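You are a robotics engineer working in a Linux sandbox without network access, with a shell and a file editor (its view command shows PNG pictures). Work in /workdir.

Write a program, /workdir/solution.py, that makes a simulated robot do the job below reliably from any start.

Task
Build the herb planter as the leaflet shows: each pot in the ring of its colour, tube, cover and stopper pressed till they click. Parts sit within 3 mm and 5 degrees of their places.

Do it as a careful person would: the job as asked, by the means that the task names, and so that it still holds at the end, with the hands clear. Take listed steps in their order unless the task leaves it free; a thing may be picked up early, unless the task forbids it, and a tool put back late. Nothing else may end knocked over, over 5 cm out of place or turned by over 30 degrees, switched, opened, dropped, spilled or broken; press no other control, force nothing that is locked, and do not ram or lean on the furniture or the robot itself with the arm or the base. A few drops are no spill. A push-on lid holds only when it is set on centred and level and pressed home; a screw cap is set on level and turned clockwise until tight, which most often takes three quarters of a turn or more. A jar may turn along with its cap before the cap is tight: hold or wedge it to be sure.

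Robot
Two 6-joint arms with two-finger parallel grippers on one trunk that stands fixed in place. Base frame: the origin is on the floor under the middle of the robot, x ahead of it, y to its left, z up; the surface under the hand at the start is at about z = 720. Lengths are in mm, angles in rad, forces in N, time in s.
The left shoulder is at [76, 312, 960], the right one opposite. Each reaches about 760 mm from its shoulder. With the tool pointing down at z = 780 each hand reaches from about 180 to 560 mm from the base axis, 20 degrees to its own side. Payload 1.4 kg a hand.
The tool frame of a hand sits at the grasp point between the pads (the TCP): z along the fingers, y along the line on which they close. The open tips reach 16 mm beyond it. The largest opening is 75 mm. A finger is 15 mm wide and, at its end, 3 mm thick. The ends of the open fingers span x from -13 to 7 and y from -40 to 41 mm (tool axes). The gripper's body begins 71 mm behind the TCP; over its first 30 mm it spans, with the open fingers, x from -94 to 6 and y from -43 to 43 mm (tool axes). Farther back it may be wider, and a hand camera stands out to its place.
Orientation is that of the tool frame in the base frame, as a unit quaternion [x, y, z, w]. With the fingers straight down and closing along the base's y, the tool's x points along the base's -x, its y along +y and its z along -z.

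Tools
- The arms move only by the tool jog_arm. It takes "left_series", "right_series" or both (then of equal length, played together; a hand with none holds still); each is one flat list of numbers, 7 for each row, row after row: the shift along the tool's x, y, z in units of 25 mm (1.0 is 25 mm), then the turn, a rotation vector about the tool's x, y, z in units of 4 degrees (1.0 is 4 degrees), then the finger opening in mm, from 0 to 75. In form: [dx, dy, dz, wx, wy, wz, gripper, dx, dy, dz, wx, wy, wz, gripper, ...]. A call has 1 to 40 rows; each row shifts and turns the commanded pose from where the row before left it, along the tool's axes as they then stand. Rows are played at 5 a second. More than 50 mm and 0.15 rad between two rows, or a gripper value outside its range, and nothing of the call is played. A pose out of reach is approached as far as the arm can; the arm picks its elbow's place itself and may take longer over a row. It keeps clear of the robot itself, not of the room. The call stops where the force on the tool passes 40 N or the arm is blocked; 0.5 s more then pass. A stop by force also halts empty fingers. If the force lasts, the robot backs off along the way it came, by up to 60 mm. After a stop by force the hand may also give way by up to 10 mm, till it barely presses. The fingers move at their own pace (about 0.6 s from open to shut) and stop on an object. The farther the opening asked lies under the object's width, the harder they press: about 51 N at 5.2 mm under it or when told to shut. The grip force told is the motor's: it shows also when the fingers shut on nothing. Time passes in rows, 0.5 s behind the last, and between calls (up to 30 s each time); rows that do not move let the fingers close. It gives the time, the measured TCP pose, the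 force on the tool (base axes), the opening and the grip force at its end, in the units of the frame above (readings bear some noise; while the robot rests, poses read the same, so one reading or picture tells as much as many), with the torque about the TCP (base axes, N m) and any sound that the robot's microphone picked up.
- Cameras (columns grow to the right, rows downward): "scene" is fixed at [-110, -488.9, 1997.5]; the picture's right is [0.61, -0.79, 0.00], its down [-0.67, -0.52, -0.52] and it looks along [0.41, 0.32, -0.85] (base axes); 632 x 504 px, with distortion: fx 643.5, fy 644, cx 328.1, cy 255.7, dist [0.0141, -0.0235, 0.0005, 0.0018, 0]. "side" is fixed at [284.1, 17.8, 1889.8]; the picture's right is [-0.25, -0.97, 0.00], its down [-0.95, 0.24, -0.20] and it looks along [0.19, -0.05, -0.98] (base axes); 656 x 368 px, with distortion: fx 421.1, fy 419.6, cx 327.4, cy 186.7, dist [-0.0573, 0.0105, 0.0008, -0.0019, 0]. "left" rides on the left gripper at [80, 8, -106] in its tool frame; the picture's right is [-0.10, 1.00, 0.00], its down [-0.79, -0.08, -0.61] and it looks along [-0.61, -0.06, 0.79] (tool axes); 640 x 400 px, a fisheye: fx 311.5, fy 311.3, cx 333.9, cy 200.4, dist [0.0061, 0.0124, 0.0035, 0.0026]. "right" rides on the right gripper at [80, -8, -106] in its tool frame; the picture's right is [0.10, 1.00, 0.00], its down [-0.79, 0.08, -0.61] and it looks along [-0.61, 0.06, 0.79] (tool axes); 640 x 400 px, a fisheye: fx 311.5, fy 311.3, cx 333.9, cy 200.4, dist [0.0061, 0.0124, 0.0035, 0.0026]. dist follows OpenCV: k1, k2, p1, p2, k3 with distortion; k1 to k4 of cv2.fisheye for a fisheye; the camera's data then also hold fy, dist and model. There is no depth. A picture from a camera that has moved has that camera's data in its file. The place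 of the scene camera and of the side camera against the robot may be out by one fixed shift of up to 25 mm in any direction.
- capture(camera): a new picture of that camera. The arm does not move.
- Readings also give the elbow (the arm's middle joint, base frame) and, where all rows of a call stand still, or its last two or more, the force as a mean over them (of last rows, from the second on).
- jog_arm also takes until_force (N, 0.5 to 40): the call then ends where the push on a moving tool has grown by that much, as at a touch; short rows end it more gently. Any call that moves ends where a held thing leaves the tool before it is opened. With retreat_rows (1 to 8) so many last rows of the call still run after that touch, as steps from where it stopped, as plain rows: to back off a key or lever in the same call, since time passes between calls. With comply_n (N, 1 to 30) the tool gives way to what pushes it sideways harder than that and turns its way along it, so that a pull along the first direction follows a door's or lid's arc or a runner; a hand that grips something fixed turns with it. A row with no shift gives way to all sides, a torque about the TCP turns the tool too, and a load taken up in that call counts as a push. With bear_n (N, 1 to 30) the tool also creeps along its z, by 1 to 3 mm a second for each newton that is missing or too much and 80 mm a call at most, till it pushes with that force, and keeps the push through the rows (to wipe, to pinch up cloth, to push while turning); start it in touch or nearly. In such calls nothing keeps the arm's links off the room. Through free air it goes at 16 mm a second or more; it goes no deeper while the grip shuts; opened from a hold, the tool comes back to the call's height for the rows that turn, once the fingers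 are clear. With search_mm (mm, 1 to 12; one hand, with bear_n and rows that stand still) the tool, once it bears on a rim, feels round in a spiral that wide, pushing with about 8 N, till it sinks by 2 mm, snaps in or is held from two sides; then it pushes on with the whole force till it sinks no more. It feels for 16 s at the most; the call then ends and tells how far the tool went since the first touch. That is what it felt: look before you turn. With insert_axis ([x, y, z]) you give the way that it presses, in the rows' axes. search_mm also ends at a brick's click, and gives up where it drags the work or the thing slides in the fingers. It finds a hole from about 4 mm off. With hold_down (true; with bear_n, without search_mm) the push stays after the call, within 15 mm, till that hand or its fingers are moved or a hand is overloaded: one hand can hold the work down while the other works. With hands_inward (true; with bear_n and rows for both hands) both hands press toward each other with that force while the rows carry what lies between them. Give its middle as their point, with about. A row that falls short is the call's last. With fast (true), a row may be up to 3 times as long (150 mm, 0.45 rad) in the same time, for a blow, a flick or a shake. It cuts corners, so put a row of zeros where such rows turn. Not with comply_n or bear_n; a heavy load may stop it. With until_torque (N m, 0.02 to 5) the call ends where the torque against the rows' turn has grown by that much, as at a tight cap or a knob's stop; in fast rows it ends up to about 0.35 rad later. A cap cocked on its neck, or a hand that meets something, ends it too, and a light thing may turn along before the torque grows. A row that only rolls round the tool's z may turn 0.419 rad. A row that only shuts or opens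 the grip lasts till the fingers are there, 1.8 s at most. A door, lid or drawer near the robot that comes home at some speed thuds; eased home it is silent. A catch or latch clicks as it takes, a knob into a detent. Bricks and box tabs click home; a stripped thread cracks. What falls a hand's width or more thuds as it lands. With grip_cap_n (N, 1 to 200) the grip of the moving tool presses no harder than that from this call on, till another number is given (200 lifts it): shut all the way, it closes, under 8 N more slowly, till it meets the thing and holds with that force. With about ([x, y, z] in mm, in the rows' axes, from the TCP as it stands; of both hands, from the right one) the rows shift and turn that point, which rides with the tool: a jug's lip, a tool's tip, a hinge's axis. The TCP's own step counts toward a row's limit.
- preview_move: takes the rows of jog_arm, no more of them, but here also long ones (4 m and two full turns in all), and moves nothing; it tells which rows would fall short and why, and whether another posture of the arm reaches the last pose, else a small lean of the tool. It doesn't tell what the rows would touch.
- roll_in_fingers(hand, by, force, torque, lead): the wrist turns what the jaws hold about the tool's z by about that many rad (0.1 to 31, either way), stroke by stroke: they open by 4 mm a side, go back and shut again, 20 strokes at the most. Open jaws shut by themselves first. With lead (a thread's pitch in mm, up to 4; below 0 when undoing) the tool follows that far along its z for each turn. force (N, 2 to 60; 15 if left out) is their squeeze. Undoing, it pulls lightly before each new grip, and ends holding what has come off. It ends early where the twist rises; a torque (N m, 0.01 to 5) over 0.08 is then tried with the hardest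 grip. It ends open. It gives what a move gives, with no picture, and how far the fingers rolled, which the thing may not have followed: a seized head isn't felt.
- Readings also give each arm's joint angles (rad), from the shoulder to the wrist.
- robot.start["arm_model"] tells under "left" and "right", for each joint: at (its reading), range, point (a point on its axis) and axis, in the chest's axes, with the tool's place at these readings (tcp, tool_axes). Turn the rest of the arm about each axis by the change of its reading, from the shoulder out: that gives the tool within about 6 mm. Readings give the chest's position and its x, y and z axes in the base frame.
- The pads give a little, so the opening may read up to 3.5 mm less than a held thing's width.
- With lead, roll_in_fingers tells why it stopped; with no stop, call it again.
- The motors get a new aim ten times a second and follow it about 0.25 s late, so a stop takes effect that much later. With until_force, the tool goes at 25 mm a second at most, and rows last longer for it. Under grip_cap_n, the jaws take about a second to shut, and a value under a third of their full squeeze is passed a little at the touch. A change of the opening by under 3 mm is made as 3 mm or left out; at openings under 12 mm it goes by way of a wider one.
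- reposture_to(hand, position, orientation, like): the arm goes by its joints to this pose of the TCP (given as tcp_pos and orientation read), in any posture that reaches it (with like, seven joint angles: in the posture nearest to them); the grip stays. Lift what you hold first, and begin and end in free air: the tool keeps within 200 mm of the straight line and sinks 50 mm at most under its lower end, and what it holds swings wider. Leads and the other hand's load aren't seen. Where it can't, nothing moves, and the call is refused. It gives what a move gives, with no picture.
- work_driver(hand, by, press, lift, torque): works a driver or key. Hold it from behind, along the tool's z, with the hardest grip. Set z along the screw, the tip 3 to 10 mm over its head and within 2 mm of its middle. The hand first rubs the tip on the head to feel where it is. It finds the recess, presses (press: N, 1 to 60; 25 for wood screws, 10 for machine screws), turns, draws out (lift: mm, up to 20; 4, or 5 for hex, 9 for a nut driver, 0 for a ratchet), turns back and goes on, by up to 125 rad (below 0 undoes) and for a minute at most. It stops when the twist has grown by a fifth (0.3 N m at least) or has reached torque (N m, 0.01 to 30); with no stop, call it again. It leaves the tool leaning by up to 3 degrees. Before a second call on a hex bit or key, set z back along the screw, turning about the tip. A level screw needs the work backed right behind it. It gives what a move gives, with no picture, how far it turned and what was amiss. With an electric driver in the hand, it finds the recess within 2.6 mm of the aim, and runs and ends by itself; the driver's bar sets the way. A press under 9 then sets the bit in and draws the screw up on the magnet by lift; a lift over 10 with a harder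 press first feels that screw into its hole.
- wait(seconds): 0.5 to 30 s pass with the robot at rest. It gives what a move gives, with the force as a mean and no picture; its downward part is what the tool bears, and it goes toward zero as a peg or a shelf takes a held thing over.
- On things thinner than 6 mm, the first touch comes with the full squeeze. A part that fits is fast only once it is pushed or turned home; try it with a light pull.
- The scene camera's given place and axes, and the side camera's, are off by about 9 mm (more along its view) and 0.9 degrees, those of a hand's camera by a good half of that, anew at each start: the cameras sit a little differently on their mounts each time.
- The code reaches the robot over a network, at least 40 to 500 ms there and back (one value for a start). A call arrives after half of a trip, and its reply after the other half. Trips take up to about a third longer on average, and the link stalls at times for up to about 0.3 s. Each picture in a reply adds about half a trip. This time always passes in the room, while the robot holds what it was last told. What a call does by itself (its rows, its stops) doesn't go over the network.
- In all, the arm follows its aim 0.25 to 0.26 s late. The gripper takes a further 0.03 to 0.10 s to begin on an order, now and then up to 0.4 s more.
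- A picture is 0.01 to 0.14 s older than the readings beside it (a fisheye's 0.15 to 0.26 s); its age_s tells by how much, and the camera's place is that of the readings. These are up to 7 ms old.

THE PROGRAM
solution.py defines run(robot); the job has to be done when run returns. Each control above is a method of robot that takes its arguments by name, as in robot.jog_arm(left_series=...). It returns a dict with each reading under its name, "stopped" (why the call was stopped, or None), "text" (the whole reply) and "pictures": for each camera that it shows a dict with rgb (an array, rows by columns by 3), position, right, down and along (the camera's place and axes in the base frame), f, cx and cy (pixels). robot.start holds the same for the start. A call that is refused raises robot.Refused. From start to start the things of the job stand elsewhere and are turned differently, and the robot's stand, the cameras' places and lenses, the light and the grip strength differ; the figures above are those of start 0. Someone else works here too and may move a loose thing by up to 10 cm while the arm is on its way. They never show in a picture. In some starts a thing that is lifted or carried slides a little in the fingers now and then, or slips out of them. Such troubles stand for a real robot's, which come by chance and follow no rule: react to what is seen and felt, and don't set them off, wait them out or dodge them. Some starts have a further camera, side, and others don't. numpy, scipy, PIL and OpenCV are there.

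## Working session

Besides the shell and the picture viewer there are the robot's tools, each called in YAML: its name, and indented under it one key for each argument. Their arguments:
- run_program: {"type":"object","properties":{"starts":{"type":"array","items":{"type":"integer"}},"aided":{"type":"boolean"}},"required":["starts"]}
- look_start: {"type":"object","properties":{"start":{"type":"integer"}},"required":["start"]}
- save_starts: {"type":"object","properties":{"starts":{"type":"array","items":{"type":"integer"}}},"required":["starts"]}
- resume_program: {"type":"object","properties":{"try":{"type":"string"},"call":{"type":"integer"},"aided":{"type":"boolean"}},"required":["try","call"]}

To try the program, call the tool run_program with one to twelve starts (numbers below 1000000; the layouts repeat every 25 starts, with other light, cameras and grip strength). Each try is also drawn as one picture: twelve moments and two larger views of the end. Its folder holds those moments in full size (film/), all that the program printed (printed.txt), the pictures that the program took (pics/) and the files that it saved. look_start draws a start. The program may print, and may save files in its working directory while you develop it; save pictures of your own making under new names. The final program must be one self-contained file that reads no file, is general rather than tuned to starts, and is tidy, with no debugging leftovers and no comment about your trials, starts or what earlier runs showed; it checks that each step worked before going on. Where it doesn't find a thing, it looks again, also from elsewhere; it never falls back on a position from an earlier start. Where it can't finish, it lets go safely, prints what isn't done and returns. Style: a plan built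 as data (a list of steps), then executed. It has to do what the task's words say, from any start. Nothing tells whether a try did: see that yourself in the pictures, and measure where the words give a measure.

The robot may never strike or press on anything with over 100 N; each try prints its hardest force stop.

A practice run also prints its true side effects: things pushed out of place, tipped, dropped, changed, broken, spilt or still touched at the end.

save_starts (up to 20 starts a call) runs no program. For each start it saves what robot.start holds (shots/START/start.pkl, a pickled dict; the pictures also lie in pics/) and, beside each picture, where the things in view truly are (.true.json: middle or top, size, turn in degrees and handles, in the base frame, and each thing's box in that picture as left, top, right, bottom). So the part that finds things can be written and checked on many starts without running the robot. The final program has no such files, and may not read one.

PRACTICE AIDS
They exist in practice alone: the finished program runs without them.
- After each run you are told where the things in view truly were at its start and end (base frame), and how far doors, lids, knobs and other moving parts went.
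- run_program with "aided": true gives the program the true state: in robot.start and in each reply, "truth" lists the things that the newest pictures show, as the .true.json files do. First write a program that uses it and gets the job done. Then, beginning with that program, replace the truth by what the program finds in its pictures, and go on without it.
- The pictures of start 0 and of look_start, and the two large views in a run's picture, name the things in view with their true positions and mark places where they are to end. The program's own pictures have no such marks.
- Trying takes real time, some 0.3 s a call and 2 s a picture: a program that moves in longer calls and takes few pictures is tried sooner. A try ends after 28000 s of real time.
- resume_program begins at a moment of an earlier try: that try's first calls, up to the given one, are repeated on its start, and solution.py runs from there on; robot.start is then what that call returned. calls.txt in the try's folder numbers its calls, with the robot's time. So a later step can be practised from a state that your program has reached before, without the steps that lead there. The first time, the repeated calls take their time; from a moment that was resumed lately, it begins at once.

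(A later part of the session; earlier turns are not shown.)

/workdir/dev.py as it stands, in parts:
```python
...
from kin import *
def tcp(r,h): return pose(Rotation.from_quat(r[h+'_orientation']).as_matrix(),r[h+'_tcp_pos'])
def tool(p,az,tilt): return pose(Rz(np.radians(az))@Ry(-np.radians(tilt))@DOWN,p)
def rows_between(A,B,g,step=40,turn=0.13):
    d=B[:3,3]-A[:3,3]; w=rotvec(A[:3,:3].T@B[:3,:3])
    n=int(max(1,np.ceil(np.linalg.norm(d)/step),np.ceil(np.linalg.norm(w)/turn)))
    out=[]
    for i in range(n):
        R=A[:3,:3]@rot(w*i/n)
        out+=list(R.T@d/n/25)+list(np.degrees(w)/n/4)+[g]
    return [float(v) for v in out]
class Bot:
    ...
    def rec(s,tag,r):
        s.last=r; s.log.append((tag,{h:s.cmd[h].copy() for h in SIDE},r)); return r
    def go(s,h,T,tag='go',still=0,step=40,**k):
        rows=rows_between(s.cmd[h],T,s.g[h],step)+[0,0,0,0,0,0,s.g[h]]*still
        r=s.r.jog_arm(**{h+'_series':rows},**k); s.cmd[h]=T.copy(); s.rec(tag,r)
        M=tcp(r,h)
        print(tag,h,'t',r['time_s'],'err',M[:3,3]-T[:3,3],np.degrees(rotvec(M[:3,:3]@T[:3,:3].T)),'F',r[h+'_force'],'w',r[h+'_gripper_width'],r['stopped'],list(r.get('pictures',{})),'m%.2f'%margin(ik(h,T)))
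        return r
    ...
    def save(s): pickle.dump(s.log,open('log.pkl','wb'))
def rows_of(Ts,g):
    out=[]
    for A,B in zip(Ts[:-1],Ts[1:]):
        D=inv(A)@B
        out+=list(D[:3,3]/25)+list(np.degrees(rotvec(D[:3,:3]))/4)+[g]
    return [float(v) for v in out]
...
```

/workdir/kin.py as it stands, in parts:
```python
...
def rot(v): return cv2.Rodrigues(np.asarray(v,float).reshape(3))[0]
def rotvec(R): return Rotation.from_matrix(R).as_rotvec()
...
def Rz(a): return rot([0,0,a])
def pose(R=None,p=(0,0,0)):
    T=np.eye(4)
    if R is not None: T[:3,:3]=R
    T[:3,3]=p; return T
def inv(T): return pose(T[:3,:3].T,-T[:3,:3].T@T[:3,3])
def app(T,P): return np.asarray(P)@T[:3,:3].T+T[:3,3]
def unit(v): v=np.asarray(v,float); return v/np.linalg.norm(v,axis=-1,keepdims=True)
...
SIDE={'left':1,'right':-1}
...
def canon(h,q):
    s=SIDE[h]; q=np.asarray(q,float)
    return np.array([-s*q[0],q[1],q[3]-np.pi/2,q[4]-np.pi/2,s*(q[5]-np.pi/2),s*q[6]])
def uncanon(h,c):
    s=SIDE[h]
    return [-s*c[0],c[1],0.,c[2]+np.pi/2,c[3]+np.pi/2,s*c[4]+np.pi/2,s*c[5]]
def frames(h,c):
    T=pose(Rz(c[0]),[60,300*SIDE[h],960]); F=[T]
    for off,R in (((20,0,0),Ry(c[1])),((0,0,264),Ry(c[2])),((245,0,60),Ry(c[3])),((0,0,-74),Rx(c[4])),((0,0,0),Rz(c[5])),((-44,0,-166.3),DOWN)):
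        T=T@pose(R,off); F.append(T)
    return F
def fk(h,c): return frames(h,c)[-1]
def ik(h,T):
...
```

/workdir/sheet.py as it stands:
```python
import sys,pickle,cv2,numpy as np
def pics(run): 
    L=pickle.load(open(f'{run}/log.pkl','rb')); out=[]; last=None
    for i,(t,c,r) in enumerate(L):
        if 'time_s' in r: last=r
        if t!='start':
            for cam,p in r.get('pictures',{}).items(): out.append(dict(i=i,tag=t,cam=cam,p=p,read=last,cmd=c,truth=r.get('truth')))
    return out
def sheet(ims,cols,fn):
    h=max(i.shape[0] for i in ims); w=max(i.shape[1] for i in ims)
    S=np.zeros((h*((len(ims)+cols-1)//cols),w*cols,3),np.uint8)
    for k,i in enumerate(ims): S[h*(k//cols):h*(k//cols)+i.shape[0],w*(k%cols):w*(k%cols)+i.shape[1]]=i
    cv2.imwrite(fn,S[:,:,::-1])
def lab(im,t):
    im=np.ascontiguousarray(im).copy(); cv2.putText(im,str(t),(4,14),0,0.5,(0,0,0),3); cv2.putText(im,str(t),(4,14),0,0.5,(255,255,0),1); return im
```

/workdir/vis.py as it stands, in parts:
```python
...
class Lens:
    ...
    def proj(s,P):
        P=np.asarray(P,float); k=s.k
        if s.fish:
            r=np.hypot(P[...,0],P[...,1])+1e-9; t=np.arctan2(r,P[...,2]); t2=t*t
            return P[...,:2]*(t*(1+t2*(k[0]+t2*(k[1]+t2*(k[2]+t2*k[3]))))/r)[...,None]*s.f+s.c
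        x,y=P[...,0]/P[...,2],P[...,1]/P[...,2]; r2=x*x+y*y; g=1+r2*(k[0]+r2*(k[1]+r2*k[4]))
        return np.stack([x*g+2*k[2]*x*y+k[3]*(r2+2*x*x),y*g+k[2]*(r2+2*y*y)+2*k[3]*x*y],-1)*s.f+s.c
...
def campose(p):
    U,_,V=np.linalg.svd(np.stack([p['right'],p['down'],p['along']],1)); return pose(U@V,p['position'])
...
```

View /workdir/v/a.jpg

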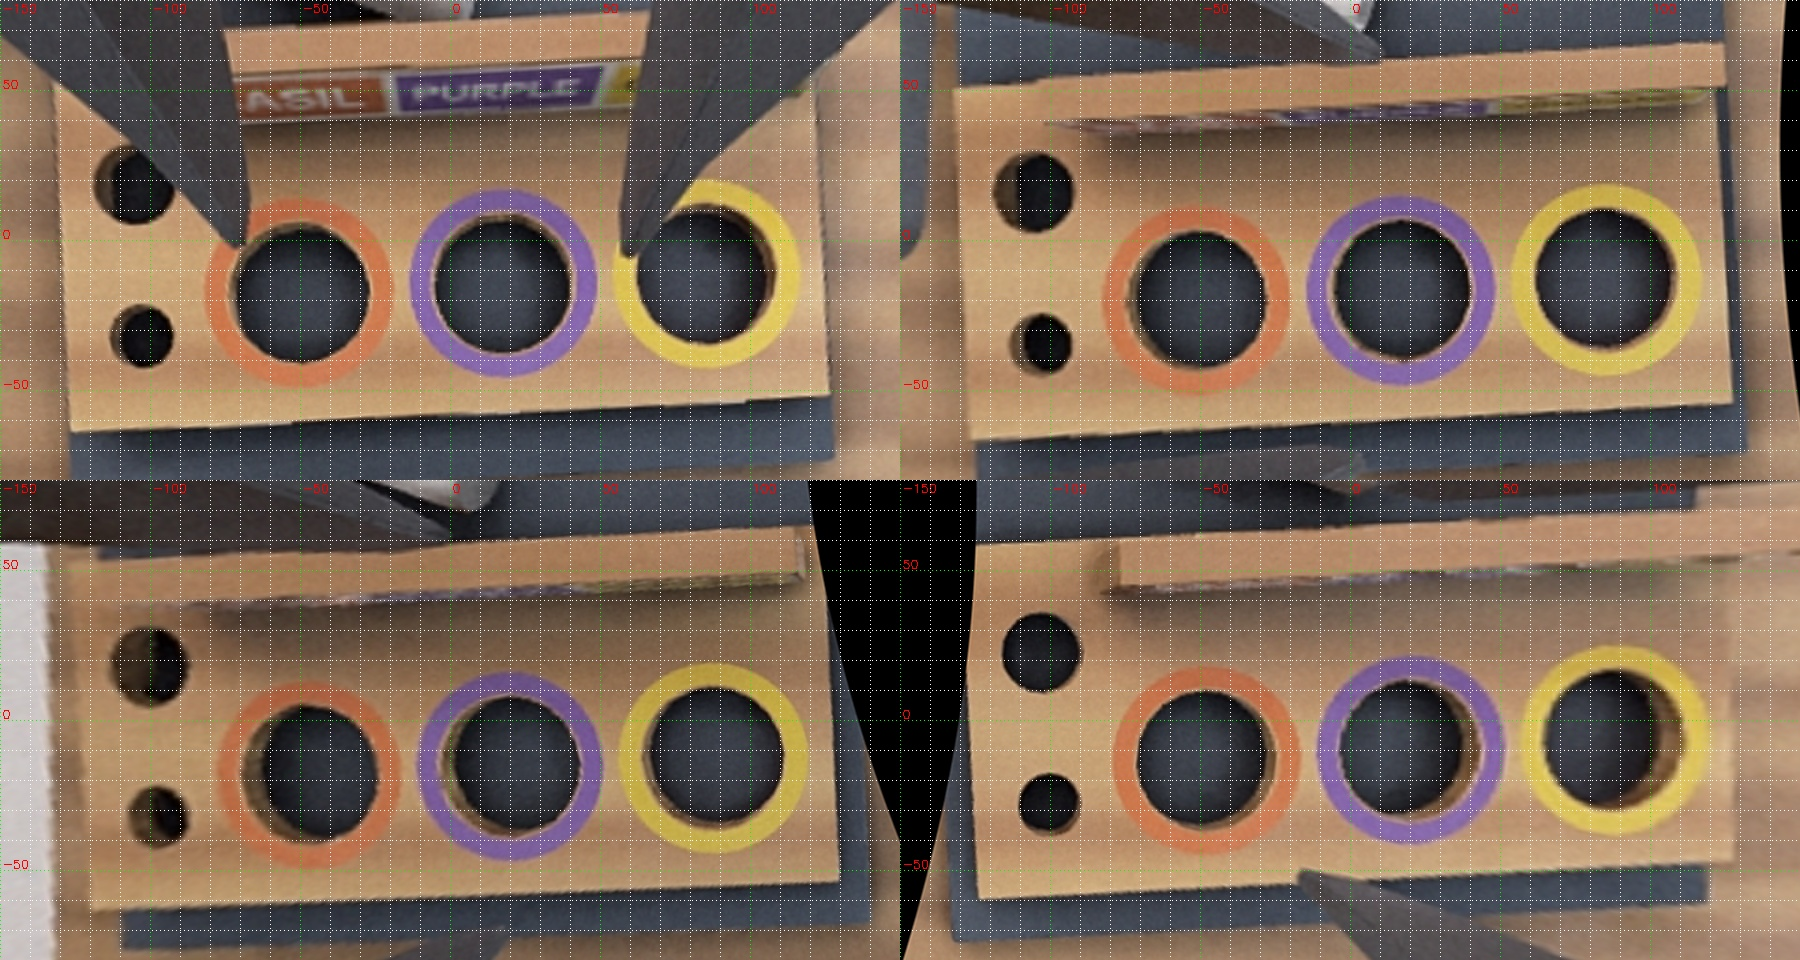

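```bash
cd /workdir; cat >> vis.py <<'E'
def circle(c,r,n,z=0):
    a=np.arange(n)*2*np.pi/n; u=np.stack([np.cos(a),np.sin(a),0*a],1)
    return np.array([c[0],c[1],z])+r*u,u
def line(a,b,n,out):
    t=(np.arange(n)[:,None]+.5)/n
    return np.array(a,float)*(1-t)+np.array(b,float)*t,np.tile(np.array(out,float),(n,1))
def edge_search(img,uv,n,want,reach):
    t=np.arange(-reach-1,reach+1.01,.5); tang=n[:,::-1]*[1,-1]
    prof=0
    for o in (-1,0,1):
        q=(uv[:,None]+t[None,:,None]*n[:,None]+o*tang[:,None]).astype(np.float32)
        prof=prof+cv2.remap(img,q[...,0],q[...,1],cv2.INTER_LINEAR,borderMode=cv2.BORDER_REPLICATE)/3
    g=(prof[:,4:]-prof[:,:-4])/(prof.mean((1,2))[:,None,None]+10)
    s=np.einsum('nkc,nc->nk',g,want); t=t[2:-2]
    k=np.clip((s*np.exp(-.5*(t/reach)**2)).argmax(1),1,len(t)-2); i=np.arange(len(k))
    for _ in range(2): k=np.clip(k+(s[i,k+1]>s[i,k])*1-(s[i,k-1]>s[i,k])*1,1,len(t)-2)
    a,b,c=s[i,k-1],s[i,k],s[i,k+1]
    return t[k]+.5*np.clip(.5*(a-c)/np.minimum(a-2*b+c,-1e-9),-1,1),b
def twist(x): return pose(rot(x[3:]),x[:3])
def measure(p,T,P,N,want,reach,mask=None,smin=0.06):
    L=Lens(p); Pc=app(T,P); uv=L.proj(Pc)
    tg=np.cross(N,[0,0,1.]); tu=unit(L.proj(app(T,P+.3*tg))-uv); n=tu[:,::-1]*[1,-1]
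    n*=np.sign(((L.proj(app(T,P+.3*N))-uv)*n).sum(1))[:,None]
    H,W=p['rgb'].shape[:2]
    ok=(uv[:,0]>4)&(uv[:,0]<W-5)&(uv[:,1]>4)&(uv[:,1]<H-5)&(Pc[:,2]>0)
    if mask is not None: ok&=~mask[np.clip(uv[:,1].astype(int),0,H-1),np.clip(uv[:,0].astype(int),0,W-1)]
    d,s=edge_search(p['rgb'].astype(np.float32),uv,n,want,reach)
    return uv+d[:,None]*n,n,ok&(s>smin)
E
cat > ba1.py <<'E'
from sheet import *
from vis import *
from scipy.optimize import least_squares
G0=np.array([-49,18,85,-14,31,23.5,-102,23,13.2,-102,-27,10.5])
def model(g):
    parts=[]
    for x,w in zip(g[:3],([-.5,.55,.65],[.6,.35,-.7],[-.3,-.5,.8])): parts.append((*circle((x,g[3]),g[4],60),w))
    parts.append((*circle(g[6:8],g[8],24),[.8,.5,.3])); parts.append((*circle(g[9:11],g[11],24),[.8,.5,.3]))
    parts.append((*line((-120,-58,0),(120,-58,0),40,(0,-1,0)),[-.8,-.5,-.1]))
    parts.append((*line((-125,-55,0),(-125,55,0),20,(-1,0,0)),[-.8,-.5,-.1]))
    parts.append((*line((125,-55,0),(125,35,0),20,(1,0,0)),[-.8,-.5,-.1]))
    return np.vstack([a for a,b,c in parts]),np.vstack([b for a,b,c in parts]),np.vstack([np.tile(unit(c),(len(a),1)) for a,b,c in parts])
def fmask(p):
    m=np.zeros(p['rgb'].shape[:2],np.uint8)
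    cv2.fillPoly(m,[np.array([[250,155],[265,160],[255,320],[405,320],[410,170],[428,168],[540,300],[540,400],[115,400],[115,300]])],1); return m>0
def fit(p,T,g):
    P,N,W=model(g); L=Lens(p)
    for reach in (14,10,6,4,3,2.5):
        q,n,ok=measure(p,T,P,N,W,reach,fmask(p))
        r=least_squares(lambda x:((L.proj(app(T@twist(x*[1,1,1,.01,.01,.01]),P[ok]))-q[ok])*n[ok]).sum(1),np.zeros(6),loss='cauchy',f_scale=reach/6)
        T=T@twist(r.x*[1,1,1,.01,.01,.01])
    return T,q,n,ok,r.fun
if __name__=='__main__':
    Ps=pics('runs/006_start1'); D=pose(Rz(np.radians(-88)),[371,-239,742]); D1=D@pose(Rz(np.radians(2.6)),[0,0,0])
    idx=[0,1,2,3,4,5,7,8,9,10,11,12,15,16,18]; g=G0.copy(); Ts={i:inv(campose(Ps[i]['p']))@D1 for i in idx}
    for it in range(2):
        obs={}
        for i in idx:
            Ts[i],q,n,ok,f=fit(Ps[i]['p'],Ts[i],g); obs[i]=(q,n,ok)
        def res(x):
            P=model(x[:12])[0]
            return np.concatenate([((Lens(Ps[i]['p']).proj(app(Ts[i]@twist(x[12+6*k:18+6*k]*[1,1,1,.01,.01,.01]),P[obs[i][2]]))-obs[i][0][obs[i][2]])*obs[i][1][obs[i][2]]).sum(1) for k,i in enumerate(idx)])
        r=least_squares(res,np.r_[g,np.zeros(6*len(idx))],loss='cauchy',f_scale=.3,max_nfev=25); g=r.x[:12]; print(g,np.median(abs(r.fun)))
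    for i in idx:
        T,q,n,ok,f=fit(Ps[i]['p'],Ts[i],g); C=D@inv(T); C0=campose(Ps[i]['p'])
        print(i,ok.sum(),'%.2f'%np.median(abs(f)),C[:3,3]-C0[:3,3],np.degrees(rotvec(C[:3,:3]@C0[:3,:3].T)),np.degrees(canon('right',Ps[i]['read']['right_joint angles'])).round())
E
time python3 ba1.py
```

```text
[ -48.11   19.06   86.18  -15.93   30.96   28.54 -100.15   22.17   13.29 -100.19  -27.9    10.3 ] 0.10290857935483506
[ -48.03   19.1    86.18  -16.02   30.94 3151.68 -100.03   22.06   13.31 -100.08  -27.96   10.31] 0.09605878646984889
0 255 0.11 [-0.85  2.8  -2.61] [ 0.09  0.47 -2.75] [ 13.   9.  31. -39.  -1. -13.]
1 270 0.11 [ 0.06  3.04 -2.83] [-0.47  0.07 -2.76] [ 10.  34.   6. -26.   2. -10.]
2 280 0.09 [-4.35 -1.17 -6.14] [ 1.31  0.42 -2.6 ] [  8.  13.  29. -42.   1.  51.]
3 251 0.10 [ 3.91  1.14 -4.46] [-0.5   0.8  -2.96] [ 14.  15.  26. -42.   0. -74.]
4 303 0.11 [-3.75 -3.99 -6.8 ] [ 1.29  0.83 -2.69] [  9.  18.  27. -45.  -0.  90.]
5 285 0.09 [ 5.45 -2.51 -4.49] [-0.2   1.25 -2.88] [  12.   19.   26.  -45.    0. -112.]
7 308 0.08 [-3.7  -6.19 -4.99] [ 0.77 -0.65 -2.97] [ 27.  29.  15. -33. -21.  59.]
8 297 0.10 [-0.67  1.4  -4.23] [-0.57  0.25 -2.66] [ 27.  30.  18. -49.  -1. -26.]
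9 170 0.10 [-2.8  -5.33 -5.07] [ 0.49  0.57 -2.95] [ 28.  30.  19. -50.  -1.  41.]
10 194 0.17 [ 1.84  1.84 -6.08] [-0.98  0.22 -2.65] [ 26.  29.  20. -50.  -1. -65.]
11 183 0.08 [-3.63 -2.83 -5.01] [ 0.76  0.65 -2.75] [ 15.  42.  -2. -41.  -1.  55.]
12 173 0.12 [ 5.07 -1.44 -4.51] [ 0.03  1.79 -2.47] [   6.   38.    8.  -49.    9. -105.]
15 153 0.08 [-4.59 -3.37 -7.18] [ 1.37  0.73 -2.96] [ -3.  45.  -7. -39.  -0.  82.]
16 192 0.09 [ 4.21 -0.08 -2.58] [ 0.55  1.16 -2.58] [ -7.  44.  -5. -39.  -0. -92.]
18 225 0.09 [-4.63 -1.15 -5.  ] [ 1.19  0.74 -2.66] [  3.  42. -16. -33.   7.  56.]
real	0m6.820s
user	0m8.783s
sys	0m0.216s
```

```bash
cd /workdir; cat > ba2.py <<'E'
from ba1 import *
from dev import tcp
g=np.array([-48,19,86,-16,31,23.5,-100,22,13.3,-100,-28,10.3])
Ps=pics('runs/006_start1'); D=pose(Rz(np.radians(-88)),[371,-239,742]); D1=D@pose(Rz(np.radians(2.6)),[0,0,0])
idx=[0,1,2,3,4,5,7,8,9,10,11,12,15,16,18]
h='right'; data=[]
for i in idx:
    p=Ps[i]['p']; T,*_=fit(p,inv(campose(p))@D1,g); c=canon(h,Ps[i]['read'][h+'_joint angles'])
    data.append((c,inv(T),inv(fk(h,c))@campose(p),ik(h,Ps[i]['cmd'][h])))
    print(data[-1][2][:3,3],np.degrees(c-data[-1][3]))
M=data[0][2]
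def res(x):
    out=[]
    for c,C,M,_ in data:
        E=inv(D@pose(Rz(x[13]*.01),[0,0,x[12]])@C)@fk(h,c+x[:6]*.01)@M@twist(x[6:12]*[1,1,1,.01,.01,.01])
        out+=[E[:3,3],rotvec(E[:3,:3])*250]
    return np.r_[np.concatenate(out),x[:12]*.1,x[12]*.3,x[13]]
r=least_squares(res,np.zeros(14)); print(np.degrees(r.x[:6]*.01),r.x[6:9],np.degrees(r.x[9:12]*.01),r.x[12:]); print(r.fun[:90].reshape(-1,6))
x=r.x
for c,C,M,cm in data:
    W=D@pose(Rz(x[13]*.01),[0,0,x[12]])@C@inv(M@twist(x[6:12]*[1,1,1,.01,.01,.01]))
    print(np.degrees(ik(h,W)-c),np.degrees(c).round())
E
python3 ba2.py
```

```text
[  78.75   -8.69 -106.44] [ 0.31 -0.11 -0.5   0.92 -0.53 -0.83]
[  78.97   -8.98 -106.36] [ 0.28 -1.04 -0.58  0.87 -0.59 -0.48]
[  79.97   -9.15 -106.15] [ 0.31 -1.15 -0.52  0.77  0.5  -0.61]
[  78.63   -7.63 -106.54] [-0.38 -0.73 -0.79  0.91  0.22  0.56]
[  80.65   -8.15 -106.66] [ 0.29 -0.78 -0.47  0.99 -0.01 -0.48]
[  78.61   -6.99 -106.55] [-0.44 -0.76 -0.58  0.96  0.22  0.63]
[  80.58   -8.8  -106.04] [-0.24 -0.9  -0.49  0.92  0.64 -0.76]
[  78.86   -8.56 -106.46] [ 0.2  -0.87 -0.46  0.73 -0.58  0.37]
[  80.24   -8.79 -106.37] [-0.17 -0.85 -0.46  0.64 -0.58 -0.62]
[  78.43   -8.23 -106.1 ] [ 0.39 -0.97 -0.51  0.93 -0.53  0.31]
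[  80.17   -8.5  -106.1 ] [ 0.29 -1.51  0.22  0.17 -0.7  -0.68]
[  79.02   -7.02 -106.68] [ 0.24 -0.97 -0.63  1.09 -0.93  0.46]
[  80.95   -8.22 -106.52] [-0.26 -1.25 -0.18  0.82 -0.13 -0.73]
[  78.5    -6.74 -105.71] [ 0.23 -1.43 -0.    0.6  -0.01  0.65]
[  79.89   -8.71 -106.01] [ 0.16 -1.05 -0.55  1.08 -0.89 -0.57]
[-0.51  0.05 -0.86  1.65  0.47 -1.08] [ 1.97 -3.94  3.08] [-0.69 -1.27  1.12] [ 3.76 -0.87]
[[-1.19  0.09  0.37 -0.21 -0.23 -0.22]
 [-1.22 -0.56 -0.86  1.84 -0.35 -0.39]
 [-1.03  0.18 -0.61  1.49 -0.68  0.24]
 [ 0.12  0.39 -0.69  0.47 -0.25 -1.04]
 [ 0.14 -0.88 -0.35  0.56 -0.47  0.26]
 [-1.2  -1.17 -0.05 -0.78  0.64 -0.11]
 [-0.28  0.04 -0.37 -0.27  1.32 -1.67]
 [ 0.59  0.58 -0.57  0.49  1.03  1.4 ]
 [ 1.59  1.47  1.79 -1.29  0.86 -0.39]
 [ 0.38  1.37 -1.5   2.33  0.01  0.67]
 [ 1.1  -0.6   0.39 -1.23 -1.04 -0.46]
 [ 0.11 -0.67 -0.14 -0.97  0.24  1.08]
 [ 0.13  0.16  0.05  0.27 -0.63 -1.11]
 [ 0.21  0.69  2.   -2.22  0.19  1.49]
 [ 0.52 -0.99  0.51 -0.48 -0.63  0.25]]
[-0.29  0.04 -0.87  1.71  0.56 -1.32] [ 13.   9.  31. -39.  -1. -13.]
[-0.36  0.04 -0.98  1.35  0.58 -1.26] [ 10.  34.   6. -26.   2. -10.]
[-0.39 -0.21 -0.56  1.49  0.8  -1.06] [  8.  13.  29. -42.   1.  51.]
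[-0.55 -0.07 -0.55  1.25  0.43 -1.2 ] [ 14.  15.  26. -42.   0. -74.]
[-0.37 -0.01 -0.91  1.82  0.6  -1.11] [  9.  18.  27. -45.  -0.  90.]
[-0.76  0.16 -1.07  1.8   0.67 -0.94] [  12.   19.   26.  -45.    0. -112.]
[-0.56  0.25 -1.03  1.64  0.41 -1.53] [ 27.  29.  15. -33. -21.  59.]
[-0.49  0.1  -0.78  1.57  0.08 -1.  ] [ 27.  30.  18. -49.  -1. -26.]
[-0.94  0.09 -0.88  1.78  0.2  -0.85] [ 28.  30.  19. -50.  -1.  41.]
[-0.41  0.06 -0.63  1.25 -0.04 -1.06] [ 26.  29.  20. -50.  -1. -65.]
[-0.54  0.42 -1.53  2.31  0.37 -1.  ] [ 15.  42.  -2. -41.  -1.  55.]
[-0.64  0.18 -1.    1.83  0.74 -0.77] [   6.   38.    8.  -49.    9. -105.]
[-0.55  0.26 -1.24  2.09  0.56 -1.15] [ -3.  45.  -7. -39.  -0.  82.]
[-0.35  0.24 -1.2   2.06  0.98 -1.  ] [ -7.  44.  -5. -39.  -0. -92.]
[-0.48  0.17 -1.26  2.05  0.42 -0.96] [  3.  42. -16. -33.   7.  56.]
```

```bash
cd /workdir; ls -la --time-style=full-iso runs/006_start1 | head; head -5 runs/006_start1/calls.txt; cat > ba3.py <<'E'
from sheet import *
from vis import *
from dev import tcp
from scipy.optimize import least_squares
Ps=pics('runs/006_start1')
for h in SIDE:
    X=[x for x in Ps if x['cam']==h]
    M0=inv(tcp(X[0]['read'],h))@campose(X[0]['p'])
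    def res(x):
        o=[]
        for d in X:
            E=inv(campose(d['p']))@twist(x[:6])@tcp(d['read'],h)@M0@twist(x[6:]); o+=[E[:3,3],rotvec(E[:3,:3])*100]
        return np.concatenate(o)
    r=least_squares(res,np.zeros(12)); print(h,r.x[:3],r.x[3:6]*57,(M0@twist(r.x[6:])).round(4).tolist(),r.fun.reshape(-1,6).std(0))
    print(np.array([np.r_[(fk(h,canon(h,d['read'][h+'_joint angles']))-tcp(d['read'],h))[:3,3]] for d in X]).std(0))
# stiffness from free-air readings
L=pickle.load(open('runs/006_start1/log.pkl','rb'))
def jac(h,c):
    F=frames(h,c); p=F[-1][:3,3]; ax=[F[i][:3,k] for i,k in enumerate((2,1,1,1,0,2))]
    return np.array([np.r_[np.cross(a,p-F[i][:3,3]),a] for i,a in enumerate(ax)]).T
for h in SIDE:
    E=[];Tq=[]
    for t,c,r in L[1:]:
        if h+'_mean force' in r and t!='up':
            q=canon(h,r[h+'_joint angles']); J=jac(h,q); E.append(q-ik(h,c[h])); Tq.append(J.T@np.r_[np.array(r[h+'_mean force'])/1000,r[h+'_torque']])
    E=np.array(E);Tq=np.array(Tq); print(h,len(E),[(np.polyfit(E[:,j],Tq[:,j],1).round(2).tolist(),np.corrcoef(E[:,j],Tq[:,j])[0,1].round(2)) for j in range(6)])
E
python3 ba3.py
```

```text
total 28464
drwxr-xr-x 4 agent agent     4096 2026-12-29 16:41:28.408783445 +0000 .
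drwxr-xr-x 6 agent agent     4096 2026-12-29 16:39:22.952778860 +0000 ..
-rw-r--r-- 1 agent agent     2202 1970-01-01 00:00:00.000000000 +0000 calls.txt
drwxr-xr-x 2 agent agent     4096 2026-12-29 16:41:28.324783442 +0000 film
-rw-r--r-- 1 agent agent  1501888 1970-01-01 00:00:00.000000000 +0000 film.png
-rw-r--r-- 1 agent agent 27614383 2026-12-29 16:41:17.716783054 +0000 log.pkl
drwxr-xr-x 2 agent agent     4096 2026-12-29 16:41:17.670374923 +0000 pics
-rw-r--r-- 1 agent agent      437 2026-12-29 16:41:15.784782984 +0000 printed.txt
-rw-r--r-- 1 agent agent     1809 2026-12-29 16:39:22.957852991 +0000 solution.py
1 0.8 s jog_arm
2 2.7 s jog_arm
3 4.1 s jog_arm
4 4.2 s capture
5 5.2 s jog_arm
left [-0.48 -0.13  0.33] [-0.02  0.02  0.  ] [[-0.0969, -0.7858, -0.6109, 79.5483], [0.9953, -0.0775, -0.0583, 7.5625], [-0.0015, -0.6137, 0.7896, -106.2247], [0.0, 0.0, 0.0, 1.0]] [0.13 0.15 0.09 0.04 0.09 0.13]
[0.19 0.21 0.2 ]
right [ 1.51 -0.89 -0.31] [-0.01 -0.05 -0.03] [[0.099, -0.7866, -0.6095, 79.5068], [0.9951, 0.0788, 0.06, -7.8335], [0.0008, -0.6125, 0.7905, -106.3918], [0.0, 0.0, 0.0, 1.0]] [0.15 0.11 0.15 0.11 0.1  0.07]
[0.28 0.23 0.3 ]
left 30 [([44.25, -0.04], np.float64(0.8)), ([8.86, -0.07], np.float64(0.48)), ([47.61, -0.02], np.float64(0.86)), ([-13.69, -0.01], np.float64(-0.54)), ([-1.88, 0.01], np.float64(-0.2)), ([1.22, -0.0], np.float64(0.2))]
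right 30 [([14.5, 0.02], np.float64(0.57)), ([3.47, -0.21], np.float64(0.26)), ([33.49, -0.11], np.float64(0.54)), ([15.41, -0.23], np.float64(0.6)), ([-1.62, 0.01], np.float64(-0.22)), ([2.23, -0.0], np.float64(0.55))]
```

```bash
cd /workdir; cat > solution.py <<'E'
import sys; sys.path.insert(0,'/workdir')
from dev import *
def run(robot):
    b=Bot(robot); h='right'
    try:
        for T in (tool([540,-60,920],30,45),):
            b.go(h,T,still=3,quiet=True); c=ik(h,T)
            for s in [0,.4,.8,1.2,1.6,2,2.2,2.3,2.4,2,1.6,1.2,.8,.4,0,-.2,-.3,-.4,-.5,-1,0,1,1.2,1.4]:
                r=b.go(h,fk(h,c+np.radians(s)),'step',still=2,quiet=True)
                print(s,np.degrees(canon(h,r[h+'_joint angles'])-c),np.array(r[h+'_mean force']),r[h+'_torque'])
            r=b.rec('wait',robot.wait(seconds=4)); print('w',np.degrees(canon(h,r[h+'_joint angles'])-c))
            for amp in (2.5,-2.5,1.5):
                Ts=[b.cmd[h]]+[fk(h,c+np.radians(amp*(1-k/8)*(-1)**k)) for k in range(9) for _ in range(2)]
                r=robot.jog_arm(right_series=rows_of(Ts,75)); b.cmd[h]=Ts[-1]; print('dither',np.degrees(canon(h,r[h+'_joint angles'])-c),r['stopped'])
            b.go(h,tool([450,-160,950],30,25))
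            r=robot.reposture_to(hand=h,position=list(T[:3,3]),orientation=list(Rotation.from_matrix(T[:3,:3]).as_quat()),like=uncanon(h,c)); b.cmd[h]=T
            print('rep',r['time_s'],np.degrees(canon(h,r[h+'_joint angles'])-c))
            for s in [0,2,-2]:
                r=b.go(h,fk(h,c+np.radians(s)),'step',still=2,quiet=True)
                print(s,np.degrees(canon(h,r[h+'_joint angles'])-c))
    finally: b.save()
E
```

```text
(no output)
```

run_program:
  starts: [1,2]

```text
start 1: the program crashed; ended at 38 s after 27 calls; force stops 0; side effects: none; picture: runs/007_start1/film.png
truly, at the start (base frame, mm): teal planter middle [565.0, 50.0, 755.0], turned -90.0 degrees; planter deck middle [371.0, -239.0, 751.0], turned -88.0 degrees; basil pot middle [564.0, 235.0, 778.0], turned 58.0 degrees; purple basil pot middle [444.0, 236.0, 777.0], turned -131.0 degrees; oregano pot middle [319.0, 229.0, 776.0], turned 70.0 degrees; level float middle [532.0, -242.0, 779.0], turned -88.0 degrees; gauge tube middle [467.0, -208.0, 745.0], turned 160.0 degrees; gauge cover middle [493.0, -340.0, 747.0], turned -100.0 degrees; filler stopper middle [566.0, 305.0, 741.0], turned -83.0 degrees; herb pot board middle [457.0, 341.0, 725.0], turned -92.0 degrees; planter parts board middle [451.0, -236.0, 734.0], turned -88.0 degrees
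truly, at the end (base frame, mm): teal planter middle [565.0, 50.0, 755.0], turned -90.0 degrees; planter deck middle [371.0, -239.0, 751.0], turned -88.0 degrees; basil pot middle [564.0, 235.0, 778.0], turned 58.0 degrees; purple basil pot middle [444.0, 236.0, 777.0], turned -131.0 degrees; oregano pot middle [319.0, 229.0, 776.0], turned 70.0 degrees; level float middle [532.0, -242.0, 779.0], turned -88.0 degrees; gauge tube middle [467.0, -208.0, 745.0], turned 160.0 degrees; gauge cover middle [493.0, -340.0, 747.0], turned -100.0 degrees; filler stopper middle [566.0, 305.0, 741.0], turned -83.0 degrees; planter parts board middle [451.0, -236.0, 734.0], turned -88.0 degrees; planter leaflet middle [797.0, -157.0, 853.0], turned -93.0 degrees; herb pot board middle [457.0, 341.0, 725.0], turned -92.0 degrees
 [ 0.28 -0.87 -0.14  1.16 -0.27 -0.2 ] [-0.03  0.15  1.39] [-0.03, 0.04, -0.06]
0.8 [ 0.62 -0.36 -0.08  1.16  0.02  0.2 ] [-0.1  -0.38  1.25] [-0.01, 0.01, -0.05]
1.2 [ 0.97 -0.07  0.43  1.27  0.3   0.6 ] [ 0.05 -0.07  1.02] [0.02, 0.04, 0.0]
1.6 [1.31 0.33 0.95 1.27 0.99 0.88] [-0.1  -0.08  1.07] [0.01, -0.04, -0.03]
2 [1.77 0.73 1.52 1.27 1.33 1.4 ] [-0.03 -0.51  1.49] [0.0, -0.01, -0.03]
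2.2 [1.88 0.96 1.75 1.27 1.51 1.69] [-0.14 -0.32  1.15] [0.0, -0.04, -0.03]
2.3 [2.11 1.02 1.92 1.27 1.62 1.92] [-0.25 -0.41  1.1 ] [0.02, -0.07, -0.06]
2.4 [2.11 1.02 1.92 1.44 1.62 1.92] [-0.37 -0.76  0.83] [0.02, -0.04, 0.0]
2 [2.   1.13 1.92 1.56 1.62 1.92] [-0.74 -0.26  0.4 ] [0.01, -0.01, -0.04]
1.6 [1.77 1.13 1.87 1.56 1.51 1.8 ] [-2.86 -1.17 -0.32] [-0.03, 0.0, -0.01]
1.2 [1.37 1.02 1.87 1.56 1.39 1.8 ] [-2.44 -0.92 -0.47] [0.0, -0.03, 0.01]
0.8 [0.91 1.02 1.47 1.56 1.39 1.63] [-2.27 -0.74 -0.97] [-0.01, 0.0, 0.01]
0.4 [0.62 1.02 1.47 1.44 0.93 1.11] [-1.01 -0.34 -0.99] [-0.02, 0.05, 0.04]
0 [0.22 1.02 0.55 1.33 0.59 0.83] [-1.03 -0.38 -0.91] [-0.07, 0.07, 0.05]
-0.2 [-0.01  0.96  0.43  0.75  0.42  0.6 ] [-0.2   0.08 -1.16] [-0.02, 0.01, 0.04]
-0.3 [-0.01  0.96  0.32  0.75  0.13  0.31] [-0.7  -0.25 -1.72] [0.01, 0.01, 0.04]
-0.4 [-0.01  0.96  0.15  0.75  0.02  0.08] [-0.73 -0.33 -1.58] [-0.02, 0.03, 0.05]
-0.5 [-0.29  0.96  0.03  0.35  0.02  0.08] [ 0.62  0.47 -0.81] [0.01, 0.03, 0.04]
-1 [-0.7   0.62  0.03  0.24 -0.38 -0.2 ] [ 0.05  0.16 -1.13] [-0.04, 0.06, 0.09]
0 [-0.29  0.73  0.03  0.24 -0.21 -0.2 ] [ 0.43 -0.1  -0.79] [0.01, -0.01, 0.01]
1 [0.79 0.73 0.03 0.47 0.3  0.48] [0.74 0.17 0.05] [0.03, -0.02, -0.03]
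1.2 [0.91 0.73 0.32 0.47 0.53 0.71] [1.08 0.03 0.74] [0.01, -0.01, -0.06]
1.4 [1.08 0.73 0.66 0.75 0.59 0.83] [0.53 0.34 0.8 ] [0.02, -0.04, -0.03]
w [1.2  0.85 0.66 0.87 0.59 0.83]
Traceback (most recent call last):
  File "solution.py", line 14, in run
    r=robot.jog_arm(right_series=rows_of(Ts,75)); b.cmd[h]=Ts[-1]; print('dither',np.degrees(canon(h,r[h+'_joint angles'])-c),r['stopped'])
Refused: row 3 steps farther than a row can; nothing moved

start 2: the program crashed; ended at 37 s after 27 calls; force stops 0; side effects: none; picture: runs/007_start2/film.png
truly, at the start (base frame, mm): teal planter middle [544.0, -7.0, 755.0], turned -90.0 degrees; planter deck middle [372.0, -290.0, 751.0], turned -90.0 degrees; basil pot middle [536.0, 255.0, 778.0], turned 154.0 degrees; purple basil pot middle [307.0, 180.0, 777.0], turned -100.0 degrees; oregano pot middle [353.0, 371.0, 776.0], turned -174.0 degrees; level float middle [532.0, -299.0, 779.0], turned -90.0 degrees; gauge tube middle [530.0, -368.0, 745.0], turned 119.0 degrees; gauge cover middle [480.0, -250.0, 747.0], turned -107.0 degrees; filler stopper middle [619.0, 156.0, 733.0], turned -28.0 degrees; herb pot board middle [439.0, 286.0, 725.0], turned -91.0 degrees; planter parts board middle [452.0, -290.0, 734.0], turned -90.0 degrees
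truly, at the end (base frame, mm): teal planter middle [544.0, -7.0, 755.0], turned -90.0 degrees; planter deck middle [372.0, -290.0, 751.0], turned -90.0 degrees; basil pot middle [536.0, 255.0, 778.0], turned 154.0 degrees; purple basil pot middle [307.0, 180.0, 777.0], turned -100.0 degrees; oregano pot middle [353.0, 371.0, 776.0], turned -174.0 degrees; level float middle [532.0, -299.0, 779.0], turned -90.0 degrees; gauge tube middle [530.0, -368.0, 745.0], turned 119.0 degrees; gauge cover middle [480.0, -250.0, 747.0], turned -107.0 degrees; filler stopper middle [619.0, 156.0, 733.0], turned -28.0 degrees; planter leaflet middle [762.0, -150.0, 853.0], turned -100.0 degrees; planter parts board middle [452.0, -290.0, 734.0], turned -90.0 degrees; herb pot board middle [439.0, 286.0, 725.0], turned -91.0 degrees
-0.02]
0.4 [ 0.51 -0.99  0.72  0.93 -0.21  0.02] [-1.73 -0.76  0.62] [0.01, 0.07, -0.04]
0.8 [ 0.62 -0.59  0.72  0.93  0.02  0.31] [-0.92 -0.24  1.27] [0.01, 0.03, -0.03]
1.2 [0.79 0.04 0.72 0.93 0.7  0.6 ] [-0.22 -0.54  1.18] [-0.01, -0.02, -0.05]
1.6 [1.2  0.56 0.72 1.04 0.99 1.11] [-0.13 -0.71  0.97] [0.0, -0.01, -0.04]
2 [1.48 0.96 0.95 1.33 1.51 1.63] [ 0.15 -0.17  1.17] [0.03, -0.03, -0.03]
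2.2 [1.88 1.02 1.64 1.33 1.62 1.92] [ 0.51 -0.08  1.09] [0.02, -0.05, -0.02]
2.3 [1.88 1.02 1.75 1.33 1.62 1.92] [ 0.4  -0.47  1.05] [-0.01, -0.02, -0.01]
2.4 [2.11 1.42 1.75 1.73 1.79 2.09] [-0.79 -0.66  0.97] [0.03, -0.03, -0.01]
2 [1.88 1.42 1.75 1.67 1.79 2.09] [-0.62 -0.63  0.61] [0.01, -0.05, 0.0]
1.6 [1.77 1.42 1.75 1.67 1.68 2.09] [-0.49 -0.14  0.39] [-0.02, 0.0, 0.01]
1.2 [1.6  1.42 1.64 1.67 1.62 1.69] [-1.19 -0.19 -0.15] [-0.03, -0.01, 0.02]
0.8 [1.2  1.42 1.52 1.67 1.22 1.4 ] [-2.11 -0.95 -0.88] [-0.01, 0.04, 0.05]
0.4 [0.68 1.36 1.12 1.67 0.93 1.  ] [-1.83 -0.45 -1.3 ] [-0.05, 0.03, 0.02]
0 [0.51 1.36 1.12 1.04 0.19 0.71] [-0.98 -0.13 -1.72] [-0.02, 0.02, 0.0]
-0.2 [0.22 1.36 0.72 0.93 0.3  0.2 ] [-0.75 -0.15 -1.61] [-0.03, 0.07, 0.02]
-0.3 [0.22 1.36 0.43 0.87 0.19 0.2 ] [-0.76 -0.13 -1.3 ] [-0.03, 0.06, 0.02]
-0.4 [ 0.11  1.36  0.43  0.87 -0.1   0.02] [-0.04  0.27 -1.41] [0.01, 0.07, 0.06]
-0.5 [-0.12  1.25  0.32  0.87 -0.1   0.02] [-0.45  0.18 -1.93] [-0.07, 0.02, 0.03]
-1 [-0.52  0.62  0.15  0.12 -0.5  -0.32] [-0.05  0.04 -1.77] [-0.04, 0.06, 0.03]
0 [-0.18  0.62  0.15  0.12 -0.27 -0.32] [ 1.08  0.07 -0.33] [-0.03, 0.02, 0.01]
1 [0.51 0.62 0.26 0.12 0.59 0.48] [0.35 0.08 0.4 ] [-0.01, -0.01, 0.02]
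1.2 [0.79 0.62 0.26 0.64 0.59 0.71] [ 0.65 -0.45  0.64] [0.03, -0.06, -0.03]
1.4 [0.91 0.73 0.55 0.64 1.11 0.83] [0.55 0.06 1.01] [0.01, 0.02, -0.06]
w [0.91 0.73 0.66 0.64 1.11 0.88]
Traceback (most recent call last):
  File "solution.py", line 14, in run
    r=robot.jog_arm(right_series=rows_of(Ts,75)); b.cmd[h]=Ts[-1]; print('dither',np.degrees(canon(h,r[h+'_joint angles'])-c),r['stopped'])
Refused: row 3 steps farther than a row can; nothing moved
```

```bash
cd /workdir; ls runs; cat runs/007_start1/printed.txt; cut -c1-50 runs/008_start2/printed.txt
```

```text
002_start1
004_start1
005_start1
006_start1
007_start1
007_start2
0 [-0.01 -0.99 -1.17  1.56 -0.61 -0.49] [-0.31 -0.09  1.45] [-0.04, 0.02, -0.06]
0.4 [ 0.28 -0.87 -0.14  1.16 -0.27 -0.2 ] [-0.03  0.15  1.39] [-0.03, 0.04, -0.06]
0.8 [ 0.62 -0.36 -0.08  1.16  0.02  0.2 ] [-0.1  -0.38  1.25] [-0.01, 0.01, -0.05]
1.2 [ 0.97 -0.07  0.43  1.27  0.3   0.6 ] [ 0.05 -0.07  1.02] [0.02, 0.04, 0.0]
1.6 [1.31 0.33 0.95 1.27 0.99 0.88] [-0.1  -0.08  1.07] [0.01, -0.04, -0.03]
2 [1.77 0.73 1.52 1.27 1.33 1.4 ] [-0.03 -0.51  1.49] [0.0, -0.01, -0.03]
2.2 [1.88 0.96 1.75 1.27 1.51 1.69] [-0.14 -0.32  1.15] [0.0, -0.04, -0.03]
2.3 [2.11 1.02 1.92 1.27 1.62 1.92] [-0.25 -0.41  1.1 ] [0.02, -0.07, -0.06]
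2.4 [2.11 1.02 1.92 1.44 1.62 1.92] [-0.37 -0.76  0.83] [0.02, -0.04, 0.0]
2 [2.   1.13 1.92 1.56 1.62 1.92] [-0.74 -0.26  0.4 ] [0.01, -0.01, -0.04]
1.6 [1.77 1.13 1.87 1.56 1.51 1.8 ] [-2.86 -1.17 -0.32] [-0.03, 0.0, -0.01]
1.2 [1.37 1.02 1.87 1.56 1.39 1.8 ] [-2.44 -0.92 -0.47] [0.0, -0.03, 0.01]
0.8 [0.91 1.02 1.47 1.56 1.39 1.63] [-2.27 -0.74 -0.97] [-0.01, 0.0, 0.01]
0.4 [0.62 1.02 1.47 1.44 0.93 1.11] [-1.01 -0.34 -0.99] [-0.02, 0.05, 0.04]
0 [0.22 1.02 0.55 1.33 0.59 0.83] [-1.03 -0.38 -0.91] [-0.07, 0.07, 0.05]
-0.2 [-0.01  0.96  0.43  0.75  0.42  0.6 ] [-0.2   0.08 -1.16] [-0.02, 0.01, 0.04]
-0.3 [-0.01  0.96  0.32  0.75  0.13  0.31] [-0.7  -0.25 -1.72] [0.01, 0.01, 0.04]
-0.4 [-0.01  0.96  0.15  0.75  0.02  0.08] [-0.73 -0.33 -1.58] [-0.02, 0.03, 0.05]
-0.5 [-0.29  0.96  0.03  0.35  0.02  0.08] [ 0.62  0.47 -0.81] [0.01, 0.03, 0.04]
-1 [-0.7   0.62  0.03  0.24 -0.38 -0.2 ] [ 0.05  0.16 -1.13] [-0.04, 0.06, 0.09]
0 [-0.29  0.73  0.03  0.24 -0.21 -0.2 ] [ 0.43 -0.1  -0.79] [0.01, -0.01, 0.01]
1 [0.79 0.73 0.03 0.47 0.3  0.48] [0.74 0.17 0.05] [0.03, -0.02, -0.03]
1.2 [0.91 0.73 0.32 0.47 0.53 0.71] [1.08 0.03 0.74] [0.01, -0.01, -0.06]
1.4 [1.08 0.73 0.66 0.75 0.59 0.83] [0.53 0.34 0.8 ] [0.02, -0.04, -0.03]
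w [1.2  0.85 0.66 0.87 0.59 0.83]
Traceback (most recent call last):
  File "solution.py", line 14, in run
    r=robot.jog_arm(right_series=rows_of(Ts,75)); b.cmd[h]=Ts[-1]; print('dither',np.degrees(canon(h,r[h+'_joint angles'])-c),r['stopped'])
Refused: row 3 steps farther than a row can; nothing movedcut: runs/008_start2/printed.txt: No such file or directory
```

```bash
cd /workdir; cat > solution.py <<'E'
import sys; sys.path.insert(0,'/workdir')
from dev import *
def run(robot):
    b=Bot(robot); h='right'; out=open('out.txt','w')
    def P(*a): print(*a,file=out,flush=True)
    def rep(t,r,c): P(t,r['time_s'],np.degrees(canon(h,r[h+'_joint angles'])-c),np.array(r[h+'_tcp_pos'])-fk(h,c)[:3,3],r['stopped'])
    try:
        T=tool([540,-60,920],30,45)
        b.go(h,T,still=3,quiet=True); c=ik(h,T)
        A=np.radians([.3,1.15,-.55,-.85,.6,.55])
        for a0,a1,n,rp in ((2,.5,12,1),(2,.5,12,2),(1.7,.7,16,2),(2.2,1,24,1),(2,0,16,2)):
          for sg in (1,-1,1):
            b.go(h,fk(h,c+sg*np.radians([2,3,-2,2,2,2])),quiet=True)
            Ts=[b.cmd[h],fk(h,c)]+[fk(h,c+sg*A*(a0+(a1-a0)*k/(n-1))*(-1)**k) for k in range(n) for _ in range(rp)]+[fk(h,c)]*2
            r=robot.jog_arm(right_series=rows_of(Ts,75)); b.cmd[h]=Ts[-1]; rep(f'dither{a0,a1,n,rp}',r,c)
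        b.go(h,tool([450,-160,950],30,25),quiet=True)
        r=robot.reposture_to(hand=h,position=list(T[:3,3]),orientation=list(Rotation.from_matrix(T[:3,:3]).as_quat()),like=uncanon(h,c)); b.cmd[h]=T
        rep('rep',r,c)
        for s in [0,2,-2]:
            rep(s,b.go(h,fk(h,c+np.radians(s)),'step',still=2,quiet=True),c+np.radians(s))
        b.g[h]=0
        T=tool([420,-20,770],30,20); b.go(h,T,still=3,quiet=True)
        T2=tool([420,-20,690],30,20); r=b.go(h,T2,lin=True,until_force=6); P(r['text'].split('chest pos')[0][300:]); M=tcp(r,h)
        r=robot.wait(seconds=1); P(r[h+'_mean force'],r[h+'_tcp_pos'])
        r=robot.jog_arm(right_series=rows_between(M,pose(p=[0,0,50])@M,0)+[0]*21); P(r[h+'_mean force'],np.array(r[h+'_tcp_pos'])-M[:3,3],np.degrees(rotvec(tcp(r,h)[:3,:3]@T[:3,:3].T)))
        b.cmd[h]=pose(p=[0,0,50])@M
        for k in range(7):
            r=b.go(h,pose(p=[0,0,-20 if k else -50])@b.cmd[h],lin=True,still=3,quiet=True); q=canon(h,r[h+'_joint angles'])
            P(r[h+'_mean force'],r[h+'_torque'],r[h+'_tcp_pos'],np.degrees(q-ik(h,b.cmd[h])),r['stopped'])
        b.go(h,pose(p=[0,0,200])@b.cmd[h],lin=True)
    finally: b.save()
E
```

```text
(no output)
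```

run_program:
  starts: [1]
  aided: true

```text
start 1: the program ran to its end; ended at 137 s after 48 calls; force stops 1, the hardest at 40 N; side effects: none; picture: runs/008_start1/film.png
truly, at the start (base frame, mm): teal planter middle [565.0, 50.0, 755.0], turned -90.0 degrees; planter deck middle [371.0, -239.0, 751.0], turned -88.0 degrees; basil pot middle [564.0, 235.0, 778.0], turned 58.0 degrees; purple basil pot middle [444.0, 236.0, 777.0], turned -131.0 degrees; oregano pot middle [319.0, 229.0, 776.0], turned 70.0 degrees; level float middle [532.0, -242.0, 779.0], turned -88.0 degrees; gauge tube middle [467.0, -208.0, 745.0], turned 160.0 degrees; gauge cover middle [493.0, -340.0, 747.0], turned -100.0 degrees; filler stopper middle [566.0, 305.0, 741.0], turned -83.0 degrees; herb pot board middle [457.0, 341.0, 725.0], turned -92.0 degrees; planter parts board middle [451.0, -236.0, 734.0], turned -88.0 degrees
truly, at the end (base frame, mm): teal planter middle [565.0, 50.0, 755.0], turned -90.0 degrees; planter deck middle [371.0, -239.0, 751.0], turned -88.0 degrees; basil pot middle [564.0, 235.0, 778.0], turned 58.0 degrees; purple basil pot middle [444.0, 236.0, 777.0], turned -131.0 degrees; oregano pot middle [319.0, 229.0, 776.0], turned 70.0 degrees; level float middle [532.0, -242.0, 779.0], turned -88.0 degrees; gauge tube middle [467.0, -208.0, 745.0], turned 160.0 degrees; gauge cover middle [493.0, -340.0, 747.0], turned -100.0 degrees; filler stopper middle [566.0, 305.0, 741.0], turned -83.0 degrees; planter parts board middle [451.0, -236.0, 734.0], turned -88.0 degrees; herb pot board middle [457.0, 341.0, 725.0], turned -92.0 degrees; planter leaflet middle [797.0, -157.0, 853.0], turned -93.0 degrees
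go right t 121.7 err [ 3.   3.5 50.7] [ 0.75 -0.46  0.6 ] F [-1.1, 0.2, 3.2] w 0.0 stopped in row 2 (right hand): the force on the tool changed by as much as was asked; the commanded pose now lies on the row's line, as far along as the tool got ["stopped in row 2 (right hand): the force on the tool changed by as much as was asked; the commanded pose now lies on the row's line, as far along as the tool got"]
go right t 132.2 err [ 4.3  4.  79.2] [-0.46  0.34  0.07] F [-1.0, -0.2, 6.4] w 0.2 stopped in row 4 (right hand): the force on the tool passed its limit at 40 N (the readings are from after the stop); the commanded pose is now the measured one ['stops so far: 1, the hardest at 40 N', 'stopped in row 4 (right hand): the force on the tool passed its limit at 40 N (the readings are from after the stop); the commanded pose is now the measured one']
go right t 133.7 err [ 4.1  4.  98.7] [-0.46  0.34  0.07] F [-4.1, -3.1, 11.5] w 0.0 None ['stops so far: 1, the hardest at 40 N']
go right t 135.1 err [  3.8   4.2 117.3] [-0.64  0.55  0.03] F [-8.6, -6.1, 22.7] w 0.0 None ['stops so far: 1, the hardest at 40 N']
go right t 136.8 err [11.8  8.4 59.5] [ 0.06 -0.36  0.23] F [0.7, -0.1, -0.5] w 0.0 None ['stops so far: 1, the hardest at 40 N']
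```

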